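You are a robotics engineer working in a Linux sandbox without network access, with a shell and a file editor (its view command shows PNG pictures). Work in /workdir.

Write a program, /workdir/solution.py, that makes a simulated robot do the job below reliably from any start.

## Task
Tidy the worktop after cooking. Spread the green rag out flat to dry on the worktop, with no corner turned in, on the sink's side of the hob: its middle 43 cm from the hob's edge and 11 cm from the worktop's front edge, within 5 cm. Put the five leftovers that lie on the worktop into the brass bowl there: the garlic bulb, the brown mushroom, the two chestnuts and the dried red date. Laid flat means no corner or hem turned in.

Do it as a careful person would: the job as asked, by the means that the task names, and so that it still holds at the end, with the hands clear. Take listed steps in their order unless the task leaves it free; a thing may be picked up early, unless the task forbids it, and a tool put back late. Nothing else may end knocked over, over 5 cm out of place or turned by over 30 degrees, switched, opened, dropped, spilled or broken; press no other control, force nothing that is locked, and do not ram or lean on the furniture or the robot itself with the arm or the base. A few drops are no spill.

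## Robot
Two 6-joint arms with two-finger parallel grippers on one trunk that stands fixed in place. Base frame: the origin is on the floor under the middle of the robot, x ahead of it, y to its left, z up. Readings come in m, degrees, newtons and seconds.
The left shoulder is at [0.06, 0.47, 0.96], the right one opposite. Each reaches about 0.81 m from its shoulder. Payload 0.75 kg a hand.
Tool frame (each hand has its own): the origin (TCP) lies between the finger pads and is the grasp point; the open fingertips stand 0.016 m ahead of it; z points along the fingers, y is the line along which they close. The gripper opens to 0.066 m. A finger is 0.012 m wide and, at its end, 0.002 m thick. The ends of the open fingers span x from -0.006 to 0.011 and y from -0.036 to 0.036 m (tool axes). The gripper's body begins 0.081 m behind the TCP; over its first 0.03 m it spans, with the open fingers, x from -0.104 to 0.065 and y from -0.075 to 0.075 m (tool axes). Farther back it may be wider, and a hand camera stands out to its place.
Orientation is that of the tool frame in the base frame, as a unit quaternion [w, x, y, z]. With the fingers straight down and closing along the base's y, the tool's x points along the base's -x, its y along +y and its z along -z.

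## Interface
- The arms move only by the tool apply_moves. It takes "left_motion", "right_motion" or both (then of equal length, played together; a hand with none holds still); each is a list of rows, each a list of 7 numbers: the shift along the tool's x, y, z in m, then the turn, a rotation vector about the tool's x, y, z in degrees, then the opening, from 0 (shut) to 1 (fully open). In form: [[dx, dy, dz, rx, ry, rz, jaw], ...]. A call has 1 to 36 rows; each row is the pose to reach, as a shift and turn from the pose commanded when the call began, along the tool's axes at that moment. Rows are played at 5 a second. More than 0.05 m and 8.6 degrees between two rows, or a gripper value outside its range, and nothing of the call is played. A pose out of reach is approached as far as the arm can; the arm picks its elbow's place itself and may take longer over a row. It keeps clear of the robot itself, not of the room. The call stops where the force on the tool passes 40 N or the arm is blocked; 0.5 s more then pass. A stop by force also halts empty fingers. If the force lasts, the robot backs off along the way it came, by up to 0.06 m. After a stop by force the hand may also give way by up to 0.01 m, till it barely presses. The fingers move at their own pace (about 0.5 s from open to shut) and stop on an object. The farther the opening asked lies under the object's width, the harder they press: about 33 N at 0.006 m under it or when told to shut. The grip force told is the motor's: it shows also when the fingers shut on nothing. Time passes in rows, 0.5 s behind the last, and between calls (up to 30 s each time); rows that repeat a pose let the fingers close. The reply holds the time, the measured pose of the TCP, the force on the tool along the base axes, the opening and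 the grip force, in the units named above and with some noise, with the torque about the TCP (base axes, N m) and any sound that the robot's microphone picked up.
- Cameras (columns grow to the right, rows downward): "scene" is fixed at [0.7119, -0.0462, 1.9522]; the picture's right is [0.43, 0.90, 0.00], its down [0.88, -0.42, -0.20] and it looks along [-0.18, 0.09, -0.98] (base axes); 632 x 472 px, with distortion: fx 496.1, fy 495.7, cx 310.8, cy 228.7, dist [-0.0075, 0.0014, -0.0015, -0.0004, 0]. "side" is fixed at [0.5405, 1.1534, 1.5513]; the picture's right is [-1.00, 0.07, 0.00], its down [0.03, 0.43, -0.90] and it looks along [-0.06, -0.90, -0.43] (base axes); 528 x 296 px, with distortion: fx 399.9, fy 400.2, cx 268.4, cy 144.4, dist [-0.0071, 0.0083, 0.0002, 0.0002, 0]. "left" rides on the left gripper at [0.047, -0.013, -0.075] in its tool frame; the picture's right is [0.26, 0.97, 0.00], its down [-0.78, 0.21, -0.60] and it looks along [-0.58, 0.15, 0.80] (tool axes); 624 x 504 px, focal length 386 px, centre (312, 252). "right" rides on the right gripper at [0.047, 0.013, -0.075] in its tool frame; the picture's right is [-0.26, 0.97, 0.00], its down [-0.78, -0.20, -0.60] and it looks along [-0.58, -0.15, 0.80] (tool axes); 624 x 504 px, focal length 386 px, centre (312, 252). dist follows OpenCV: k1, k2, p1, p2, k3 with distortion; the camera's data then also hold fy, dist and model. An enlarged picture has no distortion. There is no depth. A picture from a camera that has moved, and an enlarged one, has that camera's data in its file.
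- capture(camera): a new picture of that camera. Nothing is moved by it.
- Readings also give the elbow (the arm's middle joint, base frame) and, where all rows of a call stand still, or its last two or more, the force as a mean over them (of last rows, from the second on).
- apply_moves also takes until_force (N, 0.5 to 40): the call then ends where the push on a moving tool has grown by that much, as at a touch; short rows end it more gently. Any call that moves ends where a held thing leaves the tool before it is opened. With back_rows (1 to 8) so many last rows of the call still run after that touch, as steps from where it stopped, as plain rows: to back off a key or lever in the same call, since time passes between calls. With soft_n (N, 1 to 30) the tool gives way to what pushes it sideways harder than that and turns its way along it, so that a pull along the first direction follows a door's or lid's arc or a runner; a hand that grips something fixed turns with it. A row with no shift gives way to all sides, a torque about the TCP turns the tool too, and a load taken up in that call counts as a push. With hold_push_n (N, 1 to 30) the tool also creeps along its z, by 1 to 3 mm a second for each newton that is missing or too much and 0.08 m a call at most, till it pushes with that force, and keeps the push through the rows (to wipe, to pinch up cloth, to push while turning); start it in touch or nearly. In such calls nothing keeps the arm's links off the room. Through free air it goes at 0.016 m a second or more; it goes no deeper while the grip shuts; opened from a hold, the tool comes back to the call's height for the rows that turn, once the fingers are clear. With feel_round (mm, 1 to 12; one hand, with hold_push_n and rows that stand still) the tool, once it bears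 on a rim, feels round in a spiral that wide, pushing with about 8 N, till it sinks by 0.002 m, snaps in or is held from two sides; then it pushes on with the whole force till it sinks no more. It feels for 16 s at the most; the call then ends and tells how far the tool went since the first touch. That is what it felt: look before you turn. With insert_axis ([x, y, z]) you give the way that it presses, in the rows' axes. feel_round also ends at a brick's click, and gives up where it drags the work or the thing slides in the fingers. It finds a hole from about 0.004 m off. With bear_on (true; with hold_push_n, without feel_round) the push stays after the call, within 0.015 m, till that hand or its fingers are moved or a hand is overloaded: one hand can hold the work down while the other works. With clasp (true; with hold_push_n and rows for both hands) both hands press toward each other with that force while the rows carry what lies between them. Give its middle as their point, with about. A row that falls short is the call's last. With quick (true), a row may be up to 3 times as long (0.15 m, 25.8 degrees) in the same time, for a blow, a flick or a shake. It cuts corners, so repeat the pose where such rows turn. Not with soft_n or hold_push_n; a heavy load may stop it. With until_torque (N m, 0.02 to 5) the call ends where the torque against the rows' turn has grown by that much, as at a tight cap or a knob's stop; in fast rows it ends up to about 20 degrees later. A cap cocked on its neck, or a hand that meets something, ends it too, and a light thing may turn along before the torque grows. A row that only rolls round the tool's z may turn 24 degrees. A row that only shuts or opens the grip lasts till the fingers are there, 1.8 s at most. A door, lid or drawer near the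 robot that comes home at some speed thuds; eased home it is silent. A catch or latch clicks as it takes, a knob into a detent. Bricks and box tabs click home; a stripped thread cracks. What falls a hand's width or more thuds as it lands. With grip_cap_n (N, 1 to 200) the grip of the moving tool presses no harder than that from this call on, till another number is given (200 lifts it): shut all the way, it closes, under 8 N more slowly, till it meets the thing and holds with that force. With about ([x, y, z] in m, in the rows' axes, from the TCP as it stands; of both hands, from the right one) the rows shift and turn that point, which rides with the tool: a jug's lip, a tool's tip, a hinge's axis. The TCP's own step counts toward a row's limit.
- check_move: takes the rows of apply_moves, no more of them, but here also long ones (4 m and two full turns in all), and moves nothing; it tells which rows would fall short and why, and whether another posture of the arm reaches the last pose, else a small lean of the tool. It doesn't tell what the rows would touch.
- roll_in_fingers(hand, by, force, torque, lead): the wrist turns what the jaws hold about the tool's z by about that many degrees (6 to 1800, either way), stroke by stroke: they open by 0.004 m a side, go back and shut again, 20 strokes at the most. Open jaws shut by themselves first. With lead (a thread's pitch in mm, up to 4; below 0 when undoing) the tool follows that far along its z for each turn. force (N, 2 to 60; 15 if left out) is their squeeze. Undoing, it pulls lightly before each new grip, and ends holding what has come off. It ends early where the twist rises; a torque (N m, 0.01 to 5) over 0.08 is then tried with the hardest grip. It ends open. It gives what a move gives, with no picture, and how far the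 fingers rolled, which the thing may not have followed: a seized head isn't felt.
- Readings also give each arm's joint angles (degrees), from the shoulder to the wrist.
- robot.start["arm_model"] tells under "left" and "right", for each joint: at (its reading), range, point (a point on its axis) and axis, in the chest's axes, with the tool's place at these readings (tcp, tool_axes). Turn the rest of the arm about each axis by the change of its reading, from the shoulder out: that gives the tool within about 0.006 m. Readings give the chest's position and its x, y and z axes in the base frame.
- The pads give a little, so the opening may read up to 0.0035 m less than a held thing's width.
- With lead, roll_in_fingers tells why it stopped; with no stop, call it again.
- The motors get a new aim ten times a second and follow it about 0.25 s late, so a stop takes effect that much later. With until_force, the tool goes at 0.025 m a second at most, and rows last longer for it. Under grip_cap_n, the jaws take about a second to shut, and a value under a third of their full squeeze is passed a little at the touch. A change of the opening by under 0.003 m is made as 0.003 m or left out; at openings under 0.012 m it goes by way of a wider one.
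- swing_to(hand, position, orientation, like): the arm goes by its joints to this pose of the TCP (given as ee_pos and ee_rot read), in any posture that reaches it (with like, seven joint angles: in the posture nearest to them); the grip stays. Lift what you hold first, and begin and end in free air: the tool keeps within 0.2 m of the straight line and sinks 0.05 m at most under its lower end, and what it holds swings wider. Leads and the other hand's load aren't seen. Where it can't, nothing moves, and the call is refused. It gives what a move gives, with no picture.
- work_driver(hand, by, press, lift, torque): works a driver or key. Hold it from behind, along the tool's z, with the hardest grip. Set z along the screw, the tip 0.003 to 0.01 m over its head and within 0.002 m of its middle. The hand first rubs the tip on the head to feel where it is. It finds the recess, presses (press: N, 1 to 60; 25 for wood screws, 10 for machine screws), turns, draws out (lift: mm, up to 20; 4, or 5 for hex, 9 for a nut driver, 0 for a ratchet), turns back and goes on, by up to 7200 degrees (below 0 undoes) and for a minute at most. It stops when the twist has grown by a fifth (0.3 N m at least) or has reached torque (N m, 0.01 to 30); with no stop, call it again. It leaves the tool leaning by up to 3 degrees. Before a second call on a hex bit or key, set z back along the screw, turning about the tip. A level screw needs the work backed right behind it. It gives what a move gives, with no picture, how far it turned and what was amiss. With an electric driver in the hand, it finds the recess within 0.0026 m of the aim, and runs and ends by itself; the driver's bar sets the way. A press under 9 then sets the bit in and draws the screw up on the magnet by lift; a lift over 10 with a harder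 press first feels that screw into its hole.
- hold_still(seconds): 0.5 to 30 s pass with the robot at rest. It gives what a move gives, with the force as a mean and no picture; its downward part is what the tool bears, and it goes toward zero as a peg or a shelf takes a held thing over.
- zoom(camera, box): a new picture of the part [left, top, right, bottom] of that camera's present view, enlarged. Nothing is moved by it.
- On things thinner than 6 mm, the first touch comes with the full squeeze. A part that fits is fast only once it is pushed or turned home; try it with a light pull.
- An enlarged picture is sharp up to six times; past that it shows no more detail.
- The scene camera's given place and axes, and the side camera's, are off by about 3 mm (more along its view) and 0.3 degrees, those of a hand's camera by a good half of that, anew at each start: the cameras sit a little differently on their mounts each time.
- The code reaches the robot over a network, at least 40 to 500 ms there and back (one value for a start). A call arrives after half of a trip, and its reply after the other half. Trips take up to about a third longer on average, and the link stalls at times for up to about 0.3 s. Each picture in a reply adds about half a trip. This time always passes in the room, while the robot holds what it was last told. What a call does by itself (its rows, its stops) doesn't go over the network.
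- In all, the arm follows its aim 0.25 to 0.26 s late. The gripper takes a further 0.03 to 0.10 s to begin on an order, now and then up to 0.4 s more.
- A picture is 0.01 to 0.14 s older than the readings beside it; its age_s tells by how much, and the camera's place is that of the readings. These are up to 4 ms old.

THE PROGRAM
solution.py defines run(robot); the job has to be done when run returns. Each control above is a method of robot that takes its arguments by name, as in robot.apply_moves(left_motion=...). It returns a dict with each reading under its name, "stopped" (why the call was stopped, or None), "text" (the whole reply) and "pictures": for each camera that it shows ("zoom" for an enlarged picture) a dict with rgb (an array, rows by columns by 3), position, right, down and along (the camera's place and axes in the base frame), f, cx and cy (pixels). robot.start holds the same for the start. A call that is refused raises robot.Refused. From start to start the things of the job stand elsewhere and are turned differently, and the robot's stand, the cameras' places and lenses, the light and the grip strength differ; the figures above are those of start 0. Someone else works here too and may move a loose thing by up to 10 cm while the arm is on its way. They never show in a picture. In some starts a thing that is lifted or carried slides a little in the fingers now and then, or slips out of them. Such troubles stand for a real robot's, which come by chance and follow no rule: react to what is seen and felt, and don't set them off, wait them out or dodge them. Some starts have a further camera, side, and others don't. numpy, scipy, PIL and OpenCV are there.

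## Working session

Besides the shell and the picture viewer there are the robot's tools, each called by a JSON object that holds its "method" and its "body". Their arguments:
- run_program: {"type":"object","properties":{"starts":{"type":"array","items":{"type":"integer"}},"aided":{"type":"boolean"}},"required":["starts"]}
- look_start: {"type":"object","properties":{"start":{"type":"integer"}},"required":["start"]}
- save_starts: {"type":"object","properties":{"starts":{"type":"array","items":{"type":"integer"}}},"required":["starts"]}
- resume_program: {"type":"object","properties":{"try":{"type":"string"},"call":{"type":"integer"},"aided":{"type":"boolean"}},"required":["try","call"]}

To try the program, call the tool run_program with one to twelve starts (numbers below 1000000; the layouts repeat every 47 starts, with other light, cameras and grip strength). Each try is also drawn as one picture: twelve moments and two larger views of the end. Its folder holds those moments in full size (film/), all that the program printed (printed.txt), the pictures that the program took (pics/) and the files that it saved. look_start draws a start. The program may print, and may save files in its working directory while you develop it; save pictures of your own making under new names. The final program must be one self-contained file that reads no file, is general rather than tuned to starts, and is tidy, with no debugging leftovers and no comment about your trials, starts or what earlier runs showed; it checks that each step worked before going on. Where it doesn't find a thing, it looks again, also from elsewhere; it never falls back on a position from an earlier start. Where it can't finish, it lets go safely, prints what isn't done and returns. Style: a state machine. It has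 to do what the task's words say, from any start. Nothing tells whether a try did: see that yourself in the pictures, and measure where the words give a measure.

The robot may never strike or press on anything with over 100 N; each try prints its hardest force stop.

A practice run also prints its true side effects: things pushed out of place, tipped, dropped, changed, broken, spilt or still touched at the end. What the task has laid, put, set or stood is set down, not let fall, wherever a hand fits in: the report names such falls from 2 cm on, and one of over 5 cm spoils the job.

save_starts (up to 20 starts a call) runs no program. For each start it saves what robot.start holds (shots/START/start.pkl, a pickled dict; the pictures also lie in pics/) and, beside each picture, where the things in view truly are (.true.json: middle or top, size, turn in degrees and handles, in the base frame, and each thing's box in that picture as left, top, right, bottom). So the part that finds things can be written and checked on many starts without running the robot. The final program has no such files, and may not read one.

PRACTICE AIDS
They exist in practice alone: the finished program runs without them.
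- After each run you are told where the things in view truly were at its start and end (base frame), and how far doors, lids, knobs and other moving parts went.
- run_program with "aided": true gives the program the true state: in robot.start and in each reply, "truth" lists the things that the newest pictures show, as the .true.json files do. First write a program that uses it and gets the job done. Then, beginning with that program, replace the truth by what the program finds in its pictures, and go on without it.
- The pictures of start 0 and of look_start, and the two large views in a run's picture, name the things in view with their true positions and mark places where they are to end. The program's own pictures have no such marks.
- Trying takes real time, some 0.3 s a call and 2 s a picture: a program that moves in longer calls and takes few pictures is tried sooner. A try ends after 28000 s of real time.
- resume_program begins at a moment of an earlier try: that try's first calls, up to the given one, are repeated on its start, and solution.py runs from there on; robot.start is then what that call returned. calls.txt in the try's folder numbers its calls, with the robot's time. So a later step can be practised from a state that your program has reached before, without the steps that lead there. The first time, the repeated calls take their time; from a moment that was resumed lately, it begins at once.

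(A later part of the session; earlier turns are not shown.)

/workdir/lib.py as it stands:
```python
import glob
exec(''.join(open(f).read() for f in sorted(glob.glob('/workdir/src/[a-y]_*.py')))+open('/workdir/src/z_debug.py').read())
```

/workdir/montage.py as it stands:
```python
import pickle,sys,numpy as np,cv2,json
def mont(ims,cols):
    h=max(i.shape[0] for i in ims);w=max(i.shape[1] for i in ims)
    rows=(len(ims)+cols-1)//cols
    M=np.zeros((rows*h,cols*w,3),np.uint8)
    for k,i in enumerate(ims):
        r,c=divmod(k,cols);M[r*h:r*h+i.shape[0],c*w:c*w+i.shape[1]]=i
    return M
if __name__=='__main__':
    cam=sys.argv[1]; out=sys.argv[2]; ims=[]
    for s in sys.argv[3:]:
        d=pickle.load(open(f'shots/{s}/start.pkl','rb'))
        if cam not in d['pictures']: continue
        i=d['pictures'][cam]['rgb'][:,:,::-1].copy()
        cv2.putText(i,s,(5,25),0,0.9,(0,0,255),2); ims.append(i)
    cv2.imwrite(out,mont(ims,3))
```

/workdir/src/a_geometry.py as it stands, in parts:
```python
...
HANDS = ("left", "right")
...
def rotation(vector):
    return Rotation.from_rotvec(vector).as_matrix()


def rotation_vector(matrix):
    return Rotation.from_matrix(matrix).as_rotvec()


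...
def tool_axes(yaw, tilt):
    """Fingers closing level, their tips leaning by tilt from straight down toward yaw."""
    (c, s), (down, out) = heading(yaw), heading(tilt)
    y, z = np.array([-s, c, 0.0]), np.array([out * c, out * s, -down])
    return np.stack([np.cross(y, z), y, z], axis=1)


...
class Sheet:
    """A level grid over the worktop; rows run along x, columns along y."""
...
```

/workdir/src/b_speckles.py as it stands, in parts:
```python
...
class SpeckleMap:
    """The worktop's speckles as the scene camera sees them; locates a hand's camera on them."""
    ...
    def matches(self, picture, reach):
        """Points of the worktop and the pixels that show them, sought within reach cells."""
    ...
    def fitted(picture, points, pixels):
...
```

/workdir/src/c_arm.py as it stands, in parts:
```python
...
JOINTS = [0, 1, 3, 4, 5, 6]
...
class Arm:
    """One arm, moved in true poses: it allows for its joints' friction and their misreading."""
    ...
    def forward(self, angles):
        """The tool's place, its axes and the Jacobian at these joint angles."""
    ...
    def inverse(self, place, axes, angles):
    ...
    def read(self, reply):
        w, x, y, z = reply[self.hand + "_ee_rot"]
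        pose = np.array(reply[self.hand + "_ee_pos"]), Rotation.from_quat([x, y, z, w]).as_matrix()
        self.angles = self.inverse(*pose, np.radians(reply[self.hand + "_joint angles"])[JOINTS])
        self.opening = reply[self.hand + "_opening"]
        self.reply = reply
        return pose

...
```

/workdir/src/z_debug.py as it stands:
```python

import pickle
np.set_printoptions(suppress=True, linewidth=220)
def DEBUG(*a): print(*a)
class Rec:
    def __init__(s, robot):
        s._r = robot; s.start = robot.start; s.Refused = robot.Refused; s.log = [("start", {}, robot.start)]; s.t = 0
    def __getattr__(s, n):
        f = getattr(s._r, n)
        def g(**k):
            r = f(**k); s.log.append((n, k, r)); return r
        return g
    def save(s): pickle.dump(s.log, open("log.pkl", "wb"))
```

```bash
cd /workdir; cat > t_reg2.py <<'E'
from lib import *
import montage,sys
def load(run):
    L=pickle.load(open(f'runs/{run}/log.pkl','rb'))
    off=np.array([t for t in L[0][2]['truth'] if t['name']=='worktop'][0]['top'][:2])-[0.64,-0.1]
    sheet=Sheet(off+(0.43,-0.42),off+(0.85,0.46))
    sc=[r['pictures']['scene'] for t,k,r in L if t=='capture' and k['camera']=='scene'][0]
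    Z=[r['pictures']['zoom'] for t,k,r in L if t=='zoom']
    H=[(k['camera'],r['pictures'][k['camera']]) for t,k,r in L if t=='capture' and k['camera']!='scene']
    return L,sheet,sc,Z,H
if __name__=='__main__':
  ims=[]
  for run,idx in (('006_start26',[0]),('006_start14',[4,6])):
    L,sheet,sc,Z,H=load(run);M=SpeckleMap(sheet,[sc]+Z)
    for i in idx:
        p=H[i][1];q=p;im=p['rgb'][:,:,::-1].copy()
        for reach,tol in((18,8),(6,2.5),(50,8),(6,2.5)):
            if reach>10:q=p
            P,U=M.matches(q,reach)
            if len(P)<8: print('few');continue
            _,ag=cv2.findHomography(P[:,:2]*1000,U,cv2.RANSAC,tol);ag=ag.ravel()>0
            q=M.fitted(q,P[ag],U[ag]);print(run,i,reach,len(P),ag.sum(),((q['position']-p['position'])*1000).round(1))
        for (u,v),a in zip(U,ag): cv2.circle(im,(int(u),int(v)),2,(0,255,0) if a else (0,0,255),-1)
        ims.append(im)
  cv2.imwrite('v/a.png',montage.mont(ims,3))
E
python3 t_reg2.py
```

```text
006_start26 0 18 42 26 [ 6.1 28.5 13.4]
006_start26 0 6 48 36 [14.6 41.8 19.6]
006_start26 0 50 223 173 [ 8.3 -2.9  0.5]
006_start26 0 6 201 191 [ 8.4 -2.9  0.8]
006_start14 4 18 124 117 [-8.1 -6.7 -1.3]
006_start14 4 6 118 116 [-7.9 -7.  -1.4]
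006_start14 4 50 128 113 [-8.2 -6.6 -1.4]
006_start14 4 6 117 114 [-8.  -7.  -1.4]
006_start14 6 18 121 92 [-6.8 -6.8  7.8]
006_start14 6 6 299 299 [-6.9 -7.   7.5]
006_start14 6 50 272 246 [-7.  -7.   7.6]
006_start14 6 6 297 297 [-6.9 -7.   7.5]
```

View /workdir/v/a.png

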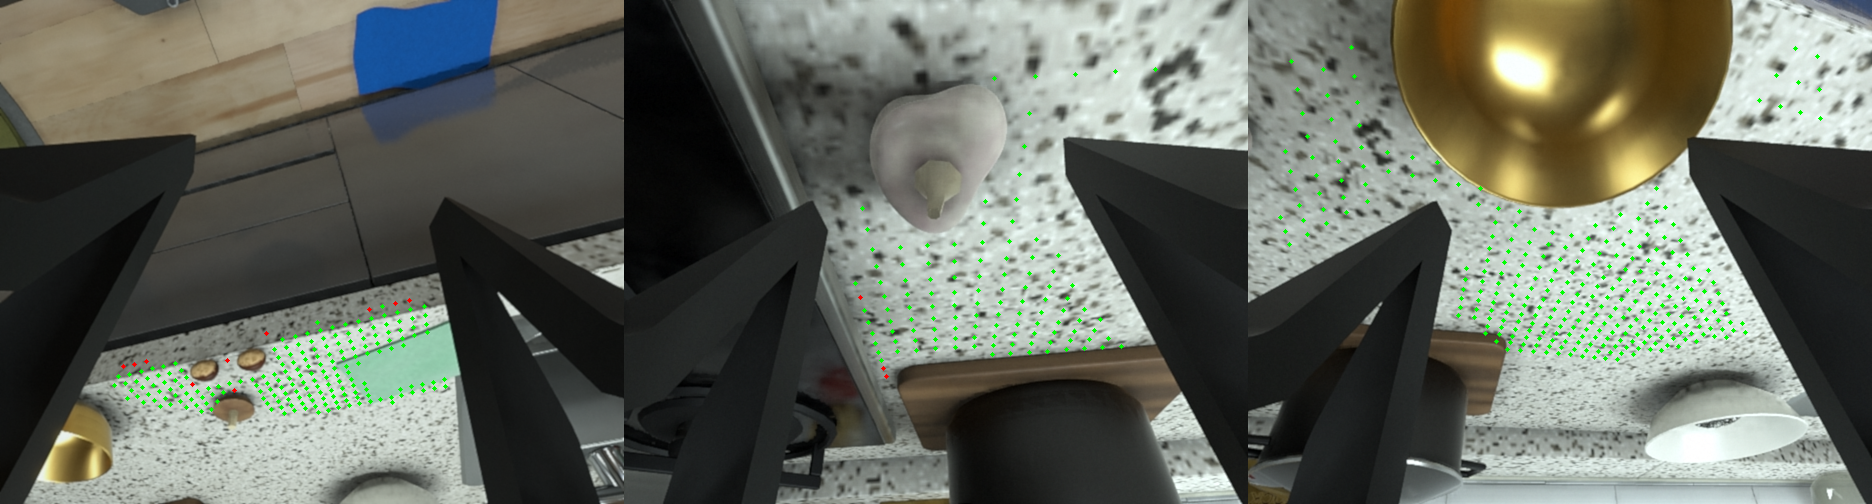

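```bash
cd /workdir; cat > t_fr2.py <<'E'
from lib import *
import re,glob
D=[]
for run in sorted(glob.glob('runs/006*')):
    L=pickle.load(open(run+'/log.pkl','rb'));lines=[l for l in open(run+'/printed.txt') if l.startswith('move')]
    mv=[(k,r) for t,k,r in L if t=='apply_moves'];last={h:L[0][2] for h in HANDS}
    for l,(k,r) in zip(lines,mv):
        h=l.split()[1]
        ways=np.array(re.search(r'ways \[(.*?)\]',l)[1].split(),float);lag=np.array(re.search(r'lag \[(.*?)\]',l)[1].split(),float)
        q=np.array(r[h+'_joint angles'])[JOINTS];q0=np.array(last[h][h+'_joint angles'])[JOINTS];last[h]=r
        sh=np.array([.06,.47 if h=='left' else -.47])
        w,x,y,z=r[h+'_ee_rot'];R=Rotation.from_quat([x,y,z,w]).as_matrix();P=np.array(r[h+'_ee_pos']);W=P-0.2*R[:,2]
        if run.endswith('start2') and h=='left':continue
        D.append((run[9:],h,q,q-q0,ways,lag,np.linalg.norm(np.array(r[h+'_elbow'])[:2]-sh),np.linalg.norm(W[:2]-sh),np.linalg.norm(P[:2]-sh),len(k[h+'_motion'])))
print('min elbow',sorted(round(d[2][2]) for d in D)[:20])
for j in (1,2,4):
  for way in(1,-1):
    for lo,hi in((0,.4),(.4,.5),(.5,.55),(.55,.7)):
        v=[d[5][j] for d in D if d[4][j]==way and d[3][j]*way>1.0 and lo<=d[7]<hi and d[2][2]>28]
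        if v: print(j,way,lo,len(v),np.round(np.mean(v),2),np.round(np.std(v),2))
for j in (0,3,5):
  for way in(1,-1):
        v=[d[5][j] for d in D if d[4][j]==way and d[3][j]*way>0.5]
        if v: print(j,way,len(v),np.round(np.mean(v),2),np.round(np.std(v),2))
for d in D:
    if d[2][2]<36: print(d[0],d[1],d[2][2],d[4][[1,2,4]],d[3][[1,2,4]].round(1),d[5][[1,2,4]])
E
python3 t_fr2.py
```

```text
min elbow [14, 21, 27, 30, 32, 32, 32, 32, 32, 32, 34, 34, 35, 35, 36, 37, 37, 38, 38, 39]
1 1 0 1 0.82 0.0
1 1 0.4 16 0.4 0.19
1 1 0.5 24 0.3 0.36
1 1 0.55 10 0.05 0.42
1 -1 0 32 -0.68 0.29
1 -1 0.4 17 -1.71 0.23
1 -1 0.5 7 -2.09 0.29
2 1 0 32 0.24 0.18
2 1 0.4 19 0.43 0.21
2 1 0.5 14 0.48 0.52
2 1 0.55 4 1.08 0.41
2 -1 0 1 -0.78 0.0
2 -1 0.4 16 -0.51 0.23
2 -1 0.5 29 -0.3 0.67
2 -1 0.55 9 0.43 0.92
4 1 0 15 0.36 0.18
4 1 0.4 11 0.12 0.14
4 1 0.5 24 0.02 0.46
4 1 0.55 4 -0.29 0.47
4 -1 0 17 -0.09 0.17
4 -1 0.4 23 -0.4 0.18
4 -1 0.5 12 -0.41 0.27
4 -1 0.55 6 -0.74 0.25
0 1 29 0.31 0.2
0 -1 36 0.02 0.12
3 1 12 -0.5 0.23
3 -1 13 -0.56 0.18
5 1 26 0.36 0.24
5 -1 41 0.06 0.24
start14 left 31.5 [ 1. -1.  1.] [ 15.5 -39.4  56.2] [ 0.63 -0.76  0.52]
start14 left 34.0 [ 1.  1. -1.] [ 1.7  2.5 -4.1] [ 0.09  1.33 -0.86]
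start14 left 29.5 [-1. -1.  1.] [-0.2 -4.5  5.4] [-2.32  0.6  -0.55]
start14 right 35.0 [ 1. -1.  1.] [ 60.3 -65.4  -4.6] [ 0.12 -0.25 -0.05]
start14 right 13.6 [ 1. -1.  1.] [ 16.5 -24.9  24.5] [ 1.55 -2.61  1.37]
start14 right 21.2 [ 1. -1.  1.] [ 29.9 -56.2  26.4] [-0.75  1.58 -1.01]
start14 right 27.2 [-1.  1. -1.] [-1.3  6.  -2.5] [-2.77  1.99 -1.44]
start18 left 34.9 [-1. -1.  1.] [-0.9 -3.5  6.1] [-2.96  0.9  -0.66]
start18 right 32.1 [ 1. -1.  1.] [ 28.1 -51.   20.3] [ 0.76 -0.99  0.39]
start18 right 32.1 [-1.  1. -1.] [0.  0.  0.1] [-1.1  -0.08 -0.12]
start42 right 31.5 [ 1. -1.  1.] [ 23.2 -44.   16.3] [-0.47  0.95 -0.7 ]
start42 right 32.1 [-1.  1. -1.] [ 0.   0.6 -0.3] [-2.18  1.1  -0.72]
start5 left 32.4 [ 1. -1.  1.] [ 61.8 -68.   -7.4] [-0.91  2.68 -1.76]
start5 left 33.7 [-1. -1.  1.] [-0.5 -2.5  5.6] [-2.51  0.43 -0.45]
```

```bash
cd /workdir; cat > t_fr3.py <<'E'
from lib import *
import re,glob,types
D=[]
for run in sorted(glob.glob('runs/006*')):
    L=pickle.load(open(run+'/log.pkl','rb'));lines=[l for l in open(run+'/printed.txt') if l.startswith('move')]
    rb=types.SimpleNamespace(start=L[0][2]);A={h:Arm(rb,h) for h in HANDS};C={}
    for h,a in A.items():
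        p,R,J=a.forward(a.angles);e=rotation_vector(tool_axes(0,0)@R.T)
        l=np.zeros(6);l[[1,3,5]]=np.linalg.solve(J[3:,[1,3,5]],e);C[h]=a.forward(a.angles+l)[:2]
        if run.endswith('5') or run.endswith('8'):print(h,np.degrees(l).round(2))
    for l,(k,r) in zip(lines,[(k,r) for t,k,r in L if t=='apply_moves']):
        h=l.split()[1];a=A[h];row=np.array(k[h+'_motion'][-1]);p,R=C[h];C[h]=p+R@row[:3],R@rotation(np.radians(row[3:6]))
        ways=np.array(re.search(r'ways \[(.*?)\]',l)[1].split(),float)
        q0=a.angles;P,R=a.read(r);q=a.angles;lag=np.degrees(a.inverse(*C[h],q)-q);sh=a.shoulder[:2];W=P-0.2*R[:,2]
        if run.endswith('start2') and h=='left' or np.degrees(q[2])<28:continue
        re_=0.306*np.sin(q[1]+np.radians(11.3))
        D.append((np.degrees(q-q0),ways,lag,re_,np.linalg.norm(W[:2]-sh),np.linalg.norm(P[:2]-sh),np.degrees(q[2]),run[9:]+h))
for j in range(6):
  for way in(1,-1):
    S=[d for d in D if d[1][j]==way and d[0][j]*way>(1.0 if j!=3 else .4)]
    y=np.array([d[2][j] for d in S]);X=np.array([[1,d[4]-0.5] for d in S]);c=np.linalg.lstsq(X,y,rcond=None)[0]
    X2=np.array([[1,d[3]] for d in S]);c2=np.linalg.lstsq(X2,y,rcond=None)[0]
    print(j,way,len(S),'mean %.2f sd %.2f'%(y.mean(),y.std()),'wrist',c.round(2),(y-X@c).std().round(2),'elbow',c2.round(2),(y-X2@c2).std().round(2))
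for d in D:
    if d[6]<36: print(d[7],round(d[6]),d[1][[1,2,4]],d[0][[1,2,4]].round(1),d[2][[1,2,4]].round(2))
E
python3 t_fr3.py
```

```text
left [ 0.   -0.57  0.    0.04  0.    0.01]
right [ 0.   -0.82  0.   -0.08  0.    0.08]
left [ 0.   -0.67  0.   -0.01  0.   -0.  ]
right [ 0.   -0.51  0.    0.03  0.    0.01]
left [ 0.   -0.51  0.    0.04  0.    0.01]
right [ 0.   -0.57  0.   -0.07  0.   -0.02]
0 1 27 mean 0.20 sd 0.19 wrist [ 0.12 -0.72] 0.17 elbow [ 0.26 -0.7 ] 0.17
0 -1 33 mean -0.11 sd 0.10 wrist [-0.12 -0.16] 0.1 elbow [-0.09 -0.15] 0.1
1 1 52 mean -0.31 sd 0.37 wrist [-0.24 -4.49] 0.32 elbow [ 0.78 -4.99] 0.31
1 -1 57 mean -1.78 sd 0.59 wrist [-2.59 -6.13] 0.18 elbow [-1.35 -6.03] 0.18
2 1 69 mean 0.42 sd 0.39 wrist [0.61 1.86] 0.34 elbow [0.24 1.82] 0.34
2 -1 56 mean -0.18 sd 0.70 wrist [-0.27  6.48] 0.65 elbow [-1.67  6.84] 0.64
3 1 21 mean -0.09 sd 0.15 wrist [-0.1  -0.12] 0.15 elbow [-0.07 -0.12] 0.15
3 -1 23 mean -0.30 sd 0.16 wrist [-0.28 -0.9 ] 0.15 elbow [-0.08 -0.96] 0.15
4 1 54 mean 0.09 sd 0.41 wrist [ 0.01 -1.76] 0.36 elbow [ 0.37 -1.77] 0.36
4 -1 58 mean -0.37 sd 0.29 wrist [-0.5  -1.94] 0.22 elbow [-0.1  -1.93] 0.22
5 1 16 mean 0.31 sd 0.28 wrist [ 0.06 -1.29] 0.27 elbow [ 0.32 -1.27] 0.27
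5 -1 32 mean -0.07 sd 0.19 wrist [-0.02  0.52] 0.18 elbow [-0.13  0.53] 0.18
start14left 32 [ 1. -1.  1.] [ 15.4 -39.3  56.3] [ 0.01 -0.78  0.53]
start14left 34 [ 1.  1. -1.] [ 1.7  2.5 -4.2] [-0.53  1.31 -0.86]
start14left 30 [-1. -1.  1.] [-0.1 -4.6  5.5] [-2.94  0.58 -0.54]
start14right 35 [ 1. -1.  1.] [ 60.2 -65.3  -4.7] [-0.57  0.35 -0.33]
start18left 35 [-1. -1.  1.] [-0.9 -3.4  6.2] [-3.52  0.96 -0.69]
start18right 32 [ 1. -1.  1.] [ 28.1 -51.   20.4] [-0.13 -0.82  0.31]
start18right 32 [-1.  1. -1.] [ 0.1 -0.2  0.1] [-1.99  0.09 -0.2 ]
start42right 32 [ 1. -1.  1.] [ 23.1 -43.8  16.2] [-1.39  1.42 -0.92]
start42right 32 [-1.  1. -1.] [ 0.1  0.5 -0.3] [-3.1   1.57 -0.94]
start5left 33 [ 1. -1.  1.] [ 61.7 -67.8  -7.5] [-1.55  2.67 -1.76]
start5left 34 [-1. -1.  1.] [-0.5 -2.6  5.6] [-3.15  0.44 -0.45]
```

```bash
cd /workdir && ls -la . src exp v | head -120 && cat mk.sh lib.py montage.py
```

```text
.:
total 112
drwxr-xr-x 10 agent agent  4096 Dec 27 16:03 .
drwxr-xr-x 22 root  root   4096 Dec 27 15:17 ..
drwxr-xr-x  2 agent agent  4096 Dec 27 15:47 __pycache__
drwxr-xr-x  2 agent agent  4096 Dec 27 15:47 exp
-rw-r--r--  1 agent agent   751 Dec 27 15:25 geo.py
-rw-r--r--  1 agent agent  1320 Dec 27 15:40 kin.py
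-rw-r--r--  1 agent agent   135 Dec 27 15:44 lib.py
-rwxr-xr-x  1 agent agent   200 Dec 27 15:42 mk.sh
-rw-r--r--  1 agent agent   666 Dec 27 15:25 montage.py
drwxr-xr-x  2 agent agent  4096 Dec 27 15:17 pics
-rw-r--r--  1 agent agent  3654 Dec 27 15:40 reg.py
drwxr-xr-x 12 agent agent  4096 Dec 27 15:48 runs
drwxr-xr-x 62 agent agent  4096 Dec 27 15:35 shots
-rw-r--r--  1 agent agent 19818 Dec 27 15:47 solution.py
drwxr-xr-x  2 agent agent  4096 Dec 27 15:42 src
drwxr-xr-x  3 agent agent  4096 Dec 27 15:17 start0
-rw-r--r--  1 agent agent  1344 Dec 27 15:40 t_fr.py
-rw-r--r--  1 agent agent  1582 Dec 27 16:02 t_fr2.py
-rw-r--r--  1 agent agent  1760 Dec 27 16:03 t_fr3.py
-rw-r--r--  1 agent agent   941 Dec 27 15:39 t_reg.py
-rw-r--r--  1 agent agent  1290 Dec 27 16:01 t_reg2.py
-rw-r--r--  1 agent agent  2322 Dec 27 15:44 t_shape.py
-rw-r--r--  1 agent agent   760 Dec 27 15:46 t_tips.py
drwxr-xr-x  2 agent agent  4096 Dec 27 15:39 v

exp:
total 20
drwxr-xr-x  2 agent agent 4096 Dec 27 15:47 .
drwxr-xr-x 10 agent agent 4096 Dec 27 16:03 ..
-rw-r--r--  1 agent agent 2563 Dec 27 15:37 e1.py
-rw-r--r--  1 agent agent 1789 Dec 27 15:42 e2.py
-rw-r--r--  1 agent agent 1659 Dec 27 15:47 e3.py

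src:
total 32
drwxr-xr-x  2 agent agent  4096 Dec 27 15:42 .
drwxr-xr-x 10 agent agent  4096 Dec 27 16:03 ..
-rw-r--r--  1 agent agent  3668 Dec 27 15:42 a_geometry.py
-rw-r--r--  1 agent agent  3961 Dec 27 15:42 b_speckles.py
-rw-r--r--  1 agent agent 10073 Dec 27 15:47 c_arm.py
-rw-r--r--  1 agent agent   457 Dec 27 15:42 z_debug.py

v:
total 14896
drwxr-xr-x  2 agent agent    4096 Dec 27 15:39 .
drwxr-xr-x 10 agent agent    4096 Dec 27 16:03 ..
-rw-r--r--  1 agent agent 1329282 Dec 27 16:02 a.png
-rw-r--r--  1 agent agent 4599937 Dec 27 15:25 m1.png
-rw-r--r--  1 agent agent 4804803 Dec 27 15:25 m2.png
-rw-r--r--  1 agent agent 4501477 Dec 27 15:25 o.png
#!/bin/bash
# development build: the library parts, the debugging helpers and one experiment
cd /workdir; cat $(ls src/[a-y]_*.py) src/z_debug.py "$@" > solution.py; python3 -m py_compile solution.py
import glob
exec(''.join(open(f).read() for f in sorted(glob.glob('/workdir/src/[a-y]_*.py')))+open('/workdir/src/z_debug.py').read())
import pickle,sys,numpy as np,cv2,json
def mont(ims,cols):
    h=max(i.shape[0] for i in ims);w=max(i.shape[1] for i in ims)
    rows=(len(ims)+cols-1)//cols
    M=np.zeros((rows*h,cols*w,3),np.uint8)
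    for k,i in enumerate(ims):
        r,c=divmod(k,cols);M[r*h:r*h+i.shape[0],c*w:c*w+i.shape[1]]=i
    return M
if __name__=='__main__':
    cam=sys.argv[1]; out=sys.argv[2]; ims=[]
    for s in sys.argv[3:]:
        d=pickle.load(open(f'shots/{s}/start.pkl','rb'))
        if cam not in d['pictures']: continue
        i=d['pictures'][cam]['rgb'][:,:,::-1].copy()
        cv2.putText(i,s,(5,25),0,0.9,(0,0,255),2); ims.append(i)
    cv2.imwrite(out,mont(ims,3))
```

```bash
cd /workdir && cat src/a_geometry.py src/b_speckles.py
```

```text
"""Tidies the worktop: lays the rag out at its place, then puts the leftovers into the bowl."""
import cv2
import numpy as np
from scipy.optimize import least_squares
from scipy.spatial.transform import Rotation

HANDS = ("left", "right")
UP = np.array([0.0, 0.0, 1.0])
TOP = 0.88                  # height of the worktop


# ---------------------------------------------------------------- geometry

def rotation(vector):
    return Rotation.from_rotvec(vector).as_matrix()


def rotation_vector(matrix):
    return Rotation.from_matrix(matrix).as_rotvec()


def heading(degrees):
    return np.array([np.cos(np.radians(degrees)), np.sin(np.radians(degrees))])


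def tool_axes(yaw, tilt):
    """Fingers closing level, their tips leaning by tilt from straight down toward yaw."""
    (c, s), (down, out) = heading(yaw), heading(tilt)
    y, z = np.array([-s, c, 0.0]), np.array([out * c, out * s, -down])
    return np.stack([np.cross(y, z), y, z], axis=1)


def above(xy, height):
    return np.array([xy[0], xy[1], TOP + height])


def camera_axes(picture):
    return np.stack([picture["right"], picture["down"], picture["along"]], axis=1)


def moved_camera(picture, position, axes):
    return dict(picture, position=position, right=axes[:, 0], down=axes[:, 1], along=axes[:, 2])


def project(picture, points):
    """The pixels at which a picture shows points of the base frame."""
    local = (np.asarray(points, float) - picture["position"]) @ camera_axes(picture)
    depth = np.maximum(local[..., 2], 1e-3)
    x, y = local[..., 0] / depth, local[..., 1] / depth
    if picture.get("dist") is not None:
        k1, k2, p1, p2, k3 = picture["dist"]
        r = x * x + y * y
        gain = 1 + r * (k1 + r * (k2 + r * k3))
        x, y = (x * gain + 2 * p1 * x * y + p2 * (r + 2 * x * x),
                y * gain + 2 * p2 * x * y + p1 * (r + 2 * y * y))
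    return np.stack([picture["cx"] + picture["f"] * x,
                     picture["cy"] + picture.get("fy", picture["f"]) * y], axis=-1)


class Sheet:
    """A level grid over the worktop; rows run along x, columns along y."""

    def __init__(self, low, high, cell=0.001, height=0.0):
        self.low, self.cell = np.array(low, float), cell
        counts = np.round((np.array(high) - self.low) / cell).astype(int)
        self.xy = self.place(np.moveaxis(np.indices(counts), 0, -1))
        self.points = np.dstack([self.xy, np.full(counts, TOP + height)])

    def place(self, index):
        return self.low + self.cell * np.asarray(index, float)

    def index(self, xy):
        return np.round((np.asarray(xy) - self.low) / self.cell).astype(int)

    def view(self, picture, image=None):
        """The picture as seen from straight above, where it is valid, and the pixels used."""
        image = picture["rgb"] if image is None else image
        pixels = project(picture, self.points).astype(np.float32)
        seen = np.all((pixels > 1) & (pixels < np.array(image.shape[1::-1]) - 2), axis=-1)
        return cv2.remap(image, pixels, None, cv2.INTER_LINEAR), seen, pixels


def disc(radius):
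    return cv2.getStructuringElement(cv2.MORPH_ELLIPSE, (2 * radius + 1, 2 * radius + 1))


def opened(mask, radius):
    return cv2.morphologyEx(mask.astype(np.uint8), cv2.MORPH_OPEN, disc(radius)) > 0


def closed(mask, radius):
    return cv2.morphologyEx(mask.astype(np.uint8), cv2.MORPH_CLOSE, disc(radius)) > 0


def grown(mask, radius):
    return cv2.dilate(mask.astype(np.uint8), disc(radius)) > 0


def blurred(image, sigma):
    return cv2.GaussianBlur(np.asarray(image, np.float32), (0, 0), sigma)


def gray(picture):
    return cv2.cvtColor(picture["rgb"], cv2.COLOR_RGB2GRAY)


# ---------------------------------------------------------------- where a hand truly is

class SpeckleMap:
    """The worktop's speckles as the scene camera sees them; locates a hand's camera on them."""

    PATCH, STRIDE = 14, 14

    def __init__(self, sheet, pictures):
        self.sheet = sheet
        total, weights = 0.0, 1e-9
        for picture in pictures:
            view, seen, _ = sheet.view(picture, gray(picture))
            weight = (picture["f"] / 1000) ** 4
            total, weights = total + weight * self.speckles(view, seen), weights + weight * seen
        self.pattern = (total / weights).astype(np.float32)

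    @staticmethod
    def speckles(view, seen):
        fine, coarse = (blurred(view * seen, s) / (blurred(seen, s) + 1e-4) for s in (1, 6))
        return (fine - coarse) / (coarse + 10) * seen

    def matches(self, picture, reach):
        """Points of the worktop and the pixels that show them, sought within reach cells."""
        image = blurred(gray(picture), 0.8)
        fingers = grown(opened(blurred(image, 2) < 0.4 * np.percentile(image, 85), 10), 4)
        view, seen, pixels = self.sheet.view(picture, image)
        rays = self.sheet.points - picture["position"]
        seen &= self.sheet.view(picture, fingers.astype(np.uint8))[0] == 0
        seen &= np.sum(rays ** 2, axis=-1) < 0.003 * picture["f"] * -rays[..., 2]
        pattern, half = self.speckles(view, seen), self.PATCH
        whole = cv2.erode(seen.astype(np.uint8), np.ones((2 * half + 1,) * 2), borderValue=0)
        points, shown = [], []
        for i, j in np.argwhere(whole[::self.STRIDE, ::self.STRIDE]) * self.STRIDE:
            patch = pattern[i - half:i + half + 1, j - half:j + half + 1]
            if patch.std() < 0.015:
                continue
            a, b = max(0, i - half - reach), max(0, j - half - reach)
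            area = self.pattern[a:i + half + reach + 1, b:j + half + reach + 1]
            score = cv2.matchTemplate(area, patch, cv2.TM_CCOEFF_NORMED)
            _, best, _, (v, u) = cv2.minMaxLoc(score)
            if best < 0.5 or not (0 < u < score.shape[0] - 1 and 0 < v < score.shape[1] - 1):
                continue
            before = np.array([score[u - 1, v], score[u, v - 1]])
            after = np.array([score[u + 1, v], score[u, v + 1]])
            peak = [a + half + u, b + half + v] + (after - before) / (4 * best - 2 * (before + after) + 1e-9)
            points.append(above(self.sheet.place(peak), 0))
            shown.append(pixels[i, j])
        return np.array(points), np.array(shown, float)

    @staticmethod
    def fitted(picture, points, pixels):
        sights = np.c_[(pixels - [picture["cx"], picture["cy"]]) / picture["f"], np.ones(len(pixels))]
        sights = sights / np.linalg.norm(sights, axis=1, keepdims=True) @ camera_axes(picture).T

        def misses(change):
            rays = points - picture["position"] - change[:3]
            lengths = np.linalg.norm(rays, axis=1, keepdims=True)
            return ((sights @ rotation(change[3:]).T - rays / lengths) / (0.0004 / lengths + 0.001)).ravel()

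        change = least_squares(misses, np.zeros(6), loss="cauchy", x_scale=[0.01] * 3 + [0.05] * 3).x
        return moved_camera(picture, picture["position"] + change[:3],
                            rotation(change[3:]) @ camera_axes(picture))

    def locate(self, picture, reach):
        """The picture with its camera's true pose, or None if the speckles don't match."""
        for reach, tolerance in ((reach, 8), (6, 2.5)):
            points, pixels = self.matches(picture, reach)
            if len(points) < 20:
                return None
            _, agree = cv2.findHomography(points[:, :2] * 1000, pixels, cv2.RANSAC, tolerance)
            if agree is None or agree.sum() < 18:
                return None
            agree = agree.ravel() > 0
            picture = self.fitted(picture, points[agree], pixels[agree])
        return picture
```

```bash
cd /workdir && cat src/c_arm.py src/z_debug.py; cat exp/e3.py; cat t_reg2.py
```

```text
# ---------------------------------------------------------------- the arms

JOINTS = [0, 1, 3, 4, 5, 6]
FULL_OPENING = 0.066


class Halted(Exception):
    """A move ended before its last row."""


class Friction:
    """How far each joint's command must lead it: a middle value, and a margin to either side."""

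    SAG = np.radians([0, -0.72, 0, 0, 0, 0])
    MARGIN = np.radians([0.22, 1.28, 0.6, 0.25, 0.42, 0.35])

    def __init__(self):
        self.values = np.c_[self.SAG, self.MARGIN]
        self.doubt = np.array([np.diag([np.radians(0.4), 0.25 * m]) ** 2 for m in self.MARGIN])

    def lead(self, ways):
        return self.values[:, 0] + ways * self.values[:, 1]

    def restart(self):
        """The command has been set to the reading."""
        self.values[:, 0] = self.SAG
        self.doubt[:, 0, :] = self.doubt[:, :, 0] = 0
        self.doubt[:, 0, 0] = np.radians(0.2) ** 2

    def learn(self, ways, travel, lag):
        for joint, way in enumerate(ways):
            beyond = lag[joint] - self.values[joint, 0]
            if way * travel[joint] < np.radians(0.5):
                way = np.sign(beyond)
                if abs(beyond) < self.values[joint, 1]:
                    continue
            effect = np.array([1.0, way])
            doubt = self.doubt[joint] + np.diag(np.radians([0.06, 0.03]) ** 2)
            gain = doubt @ effect / (effect @ doubt @ effect + np.radians(0.17) ** 2)
            self.values[joint] += gain * (lag[joint] - effect @ self.values[joint])
            self.doubt[joint] = doubt - np.outer(gain, effect @ doubt)
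        self.values[:, 1] = np.clip(self.values[:, 1], 0.2 * self.MARGIN, 2 * self.MARGIN)


class Arm:
    """One arm, moved in true poses: it allows for its joints' friction and their misreading."""

    def __init__(self, robot, hand):
        self.robot, self.hand = robot, hand
        model, chest = robot.start["arm_model"][hand], np.array(robot.start["chest position"])
        self.rest = np.radians(model["at"])[JOINTS]
        self.pivots = np.array(model["point"])[JOINTS] + chest
        self.axes = np.array(model["axis"])[JOINTS]
        self.axes /= np.linalg.norm(self.axes, axis=1, keepdims=True)
        self.rest_place = np.array(model["tcp"]) + chest
        self.rest_axes = Rotation.from_matrix(np.transpose(model["tool_axes"])).as_matrix()
        self.shoulder = self.pivots[1]
        self.friction, self.lag = Friction(), np.zeros(6)
        # What the reading misses: six joint angles and a shift, with their covariance.
        self.error = np.zeros(9)
        self.doubt = np.diag(np.r_[np.radians([0.5, 0.7, 0.7, 4, 3, 3]), [0.005] * 3] ** 2)
        self.jaw = FULL_OPENING
        place, axes = self.read(robot.start)
        camera = robot.start["pictures"][hand]
        self.mount, self.aim = axes.T @ (camera["position"] - place), axes.T @ camera_axes(camera)
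        self.sighted_at = self.angles

    def forward(self, angles):
        """The tool's place, its axes and the Jacobian at these joint angles."""
        turn, shift, axes, pivots = np.eye(3), np.zeros(3), [], []
        for joint, axis, pivot in zip(rotation(self.axes * (angles - self.rest)[:, None]), self.axes, self.pivots):
            axes.append(turn @ axis)
            pivots.append(turn @ pivot + shift)
            shift, turn = shift + turn @ (pivot - joint @ pivot), turn @ joint
        place = turn @ self.rest_place + shift
        return place, turn @ self.rest_axes, np.c_[np.cross(axes, place - np.array(pivots)), axes].T

    def inverse(self, place, axes, angles):
        for _ in range(30):
            at, turned, jacobian = self.forward(angles)
            miss = np.r_[place - at, rotation_vector(axes @ turned.T)]
            if np.abs(miss).max() < 1e-5:
                break
            step = np.linalg.solve(jacobian.T @ jacobian + 1e-5 * np.eye(6), jacobian.T @ miss)
            angles = angles + step * min(1.0, 0.3 / np.abs(step).max())
            angles[2] = max(angles[2], np.radians(12))
        return angles

    def read(self, reply):
        w, x, y, z = reply[self.hand + "_ee_rot"]
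        pose = np.array(reply[self.hand + "_ee_pos"]), Rotation.from_quat([x, y, z, w]).as_matrix()
        self.angles = self.inverse(*pose, np.radians(reply[self.hand + "_joint angles"])[JOINTS])
        self.opening = reply[self.hand + "_opening"]
        self.reply = reply
        return pose

    @property
    def pose(self):
        place, axes, _ = self.forward(self.angles + self.error[:6])
        return place + self.error[6:], axes

    def pose_behind(self, picture):
        axes = Rotation.from_matrix(camera_axes(picture) @ self.aim.T).as_matrix()
        return picture["position"] - axes @ self.mount, axes

    def look(self, speckles):
        """Corrects the arm's pose from its camera; gives the picture and whether that worked."""
        picture = self.robot.capture(camera=self.hand)["pictures"][self.hand]
        angles = self.inverse(*self.pose_behind(picture), self.angles)
        self.lag, self.angles = self.lag - (angles - self.angles), angles
        place, axes = self.pose
        expected = moved_camera(picture, place + axes @ self.mount, axes @ self.aim)
        for reach in (18, 50):
            found = speckles.locate(expected, reach)
            if found is not None:
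                DEBUG("look", self.hand, self.pose_behind(found)[0].round(4), "surprise mm", ((self.pose_behind(found)[0] - place) * 1000).round(1), "deg", np.degrees(axes.T @ rotation_vector(self.pose_behind(found)[1] @ axes.T)).round(1))
                self.correct(*self.pose_behind(found))
                return found, True
        DEBUG("look", self.hand, "FAILED")
        return expected, False

    def correct(self, true_place, true_axes):
        """A Kalman update of the reading's error."""
        drift = 0.3 + min(1.0, np.linalg.norm(self.angles - self.sighted_at))
        self.doubt += np.diag((drift * np.r_[np.radians([0.1, 0.1, 0.1, 0.6, 0.4, 0.4]), [0.001] * 3]) ** 2)
        noise = np.diag(np.r_[[0.0002] * 3, [0.001] * 3] ** 2)
        before = self.error
        for _ in range(3):
            place, axes, jacobian = self.forward(self.angles + self.error[:6])
            effect = np.c_[jacobian, np.eye(6, 3)]
            miss = np.r_[true_place - place - self.error[6:], rotation_vector(true_axes @ axes.T)]
            gain = self.doubt @ effect.T @ np.linalg.inv(effect @ self.doubt @ effect.T + noise)
            self.error = before + gain @ (miss + effect @ (self.error - before))
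        self.doubt = self.doubt - gain @ effect @ self.doubt
        self.sighted_at = self.angles

    def course(self, poses, pace):
        """Readings of the joints along straight lines through true poses, one for each row."""
        (place, axes), angles, course = self.pose, self.angles + self.error[:6], []
        for goal, goal_axes in poses:
            turn = rotation_vector(goal_axes @ axes.T)
            rows = int(np.ceil(max(np.linalg.norm(goal - place) / pace, np.linalg.norm(turn) / np.radians(6), 1e-3)))
            for part in np.arange(1, rows + 1) / rows:
                angles = self.inverse(place + part * (goal - place) - self.error[6:], rotation(part * turn) @ axes, angles)
                course.append(angles - self.error[:6])
            place, axes = goal, goal_axes
        return course

    def move(self, *poses, pace=0.03, jaw=None, touching=False):
        """Goes through true poses, pace metres a row, with the fingers told to open by jaw."""
        self.jaw = self.jaw if jaw is None else jaw
        course = self.course(poses, pace)
        while course:
            course = self.play(course, touching)

    def play(self, course, touching):
        """Plays as much of a course as fits in one call, and gives the rest."""
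        reached, lag, ways = self.angles, self.lag, np.zeros(6)
        commands = [reached + lag]
        while course and len(commands) < 30:
            angles, course = course[0], course[1:]
            moving = np.abs(angles - reached) > np.radians(0.06)
            ways = np.where(moving, np.sign(angles - reached), ways)
            lag = np.where(moving, self.friction.lead(ways), lag)
            reached = np.where(moving, angles, reached)
            (a, a_axes, _), (b, b_axes, _) = self.forward(commands[-1]), self.forward(reached + lag)
            size = max(np.linalg.norm(b - a) / 0.046, np.linalg.norm(rotation_vector(b_axes @ a_axes.T)) / np.radians(8))
            commands += list(np.linspace(commands[-1], reached + lag, int(size) + 2)[1:])
        place, axes, _ = self.forward(commands[0])
        rows = [[*(axes.T @ (to - place)), *np.degrees(rotation_vector(axes.T @ to_axes))]
                for to, to_axes, _ in map(self.forward, commands[1:] + commands[-1:])]
        before = self.angles
        self.send(rows, commands[-1])
        DEBUG("move", self.hand, len(rows), "t", self.reply["t"], "miss mm", ((self.forward(self.angles)[0] - self.forward(angles)[0]) * 1000).round(1), "ways", ways.astype(int), "lag", np.degrees(self.lag).round(2), "F", self.reply[self.hand + "_wrist_force"], "jaw", self.opening, self.reply[self.hand + "_finger_force"])
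        if not touching:
            self.friction.learn(ways, self.angles - before, self.lag)
        return course

    def grip(self, jaw, rows=3, **options):
        self.jaw = jaw
        self.send([[0.0] * 6] * rows, self.angles + self.lag, **options)
        DEBUG("grip", self.hand, jaw, "t", self.reply["t"], "jaw", self.opening, self.reply[self.hand + "_finger_force"])

    def send(self, rows, command, **options):
        jaw = float(np.clip(self.jaw / FULL_OPENING, 0, 1))
        motion = [[*map(float, row), jaw] for row in rows]
        self.read(self.robot.apply_moves(**{self.hand + "_motion": motion}, **options))
        if self.reply["stopped"]:
            DEBUG("STOPPED", self.reply["text"])
            self.lag = np.zeros(6)
            self.friction.restart()
            raise Halted(self.reply["stopped"])
        self.lag = command - self.angles


import pickle
np.set_printoptions(suppress=True, linewidth=220)
def DEBUG(*a): print(*a)
class Rec:
    def __init__(s, robot):
        s._r = robot; s.start = robot.start; s.Refused = robot.Refused; s.log = [("start", {}, robot.start)]; s.t = 0
    def __getattr__(s, n):
        f = getattr(s._r, n)
        def g(**k):
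            r = f(**k); s.log.append((n, k, r)); return r
        return g
    def save(s): pickle.dump(s.log, open("log.pkl", "wb"))
def zoom_tile(robot,pic,lo,hi):
    uv=project(pic,[above((x,y),0) for x in (lo[0],hi[0]) for y in (lo[1],hi[1])])
    h,w=pic['rgb'].shape[:2]
    a=np.clip(uv.min(0),0,[w,h]);b=np.clip(uv.max(0),0,[w,h])
    return robot.zoom(camera='scene',box=[int(a[0]),int(a[1]),int(b[0]),int(b[1])])['pictures']['zoom']
def truth(r,name): return [t for t in r['truth'] if name in t['name']]
def run(robot):
    robot=Rec(robot)
    try: go(robot)
    finally: robot.save()
def go(robot):
    off=np.array(truth(robot.start,'worktop')[0]['top'][:2])-[0.64,-0.1]
    sheet=Sheet(off+(0.43,-0.42),off+(0.85,0.46))
    A={h:Arm(robot,h) for h in HANDS}
    for h,s in (('left',1),('right',-1)): A[h].move((np.array([0.25,0.25*s,1.08]),tool_axes(-30*s,0)))
    pic=robot.capture(camera='scene')['pictures']['scene']
    pics=[pic]+[zoom_tile(robot,pic,off+(0.45,y),off+(0.75,y+0.29)) for y in (-0.39,-0.13,0.13)]
    M=SpeckleMap(sheet,pics)
    for h,s,names in (('left',1,['mush','chest']),('right',-1,['garlic','juj','brass'])):
        a=A[h];a.look(M)
        for n in names:
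            c=np.array(truth(robot.start,n)[-1]['centre']);d=c-a.shoulder;yaw=np.degrees(np.arctan2(d[1],d[0]))
            for tilt in range(10,50,2):
                R=tool_axes(yaw,tilt)
                if np.linalg.norm(c-0.21*R[:,2]-a.shoulder)<0.59: break
            far=c-R[:,2]*0.09/np.cos(np.radians(tilt))
            a.move((far,R),jaw=0.066)
            if n!='brass':
                a.move((c-R[:,2]*0.06,R),pace=0.012)
            a.look(M)
            robot.capture(camera='scene')
            a.move((far,R))
        a.move((np.array([0.25,0.25*s,1.08]),tool_axes(-30*s,0)))
from lib import *
import montage,sys
def load(run):
    L=pickle.load(open(f'runs/{run}/log.pkl','rb'))
    off=np.array([t for t in L[0][2]['truth'] if t['name']=='worktop'][0]['top'][:2])-[0.64,-0.1]
    sheet=Sheet(off+(0.43,-0.42),off+(0.85,0.46))
    sc=[r['pictures']['scene'] for t,k,r in L if t=='capture' and k['camera']=='scene'][0]
    Z=[r['pictures']['zoom'] for t,k,r in L if t=='zoom']
    H=[(k['camera'],r['pictures'][k['camera']]) for t,k,r in L if t=='capture' and k['camera']!='scene']
    return L,sheet,sc,Z,H
if __name__=='__main__':
  ims=[]
  for run,idx in (('006_start26',[0]),('006_start14',[4,6])):
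    L,sheet,sc,Z,H=load(run);M=SpeckleMap(sheet,[sc]+Z)
    for i in idx:
        p=H[i][1];q=p;im=p['rgb'][:,:,::-1].copy()
        for reach,tol in((18,8),(6,2.5),(50,8),(6,2.5)):
            if reach>10:q=p
            P,U=M.matches(q,reach)
            if len(P)<8: print('few');continue
            _,ag=cv2.findHomography(P[:,:2]*1000,U,cv2.RANSAC,tol);ag=ag.ravel()>0
            q=M.fitted(q,P[ag],U[ag]);print(run,i,reach,len(P),ag.sum(),((q['position']-p['position'])*1000).round(1))
        for (u,v),a in zip(U,ag): cv2.circle(im,(int(u),int(v)),2,(0,255,0) if a else (0,0,255),-1)
        ims.append(im)
  cv2.imwrite('v/a.png',montage.mont(ims,3))
```

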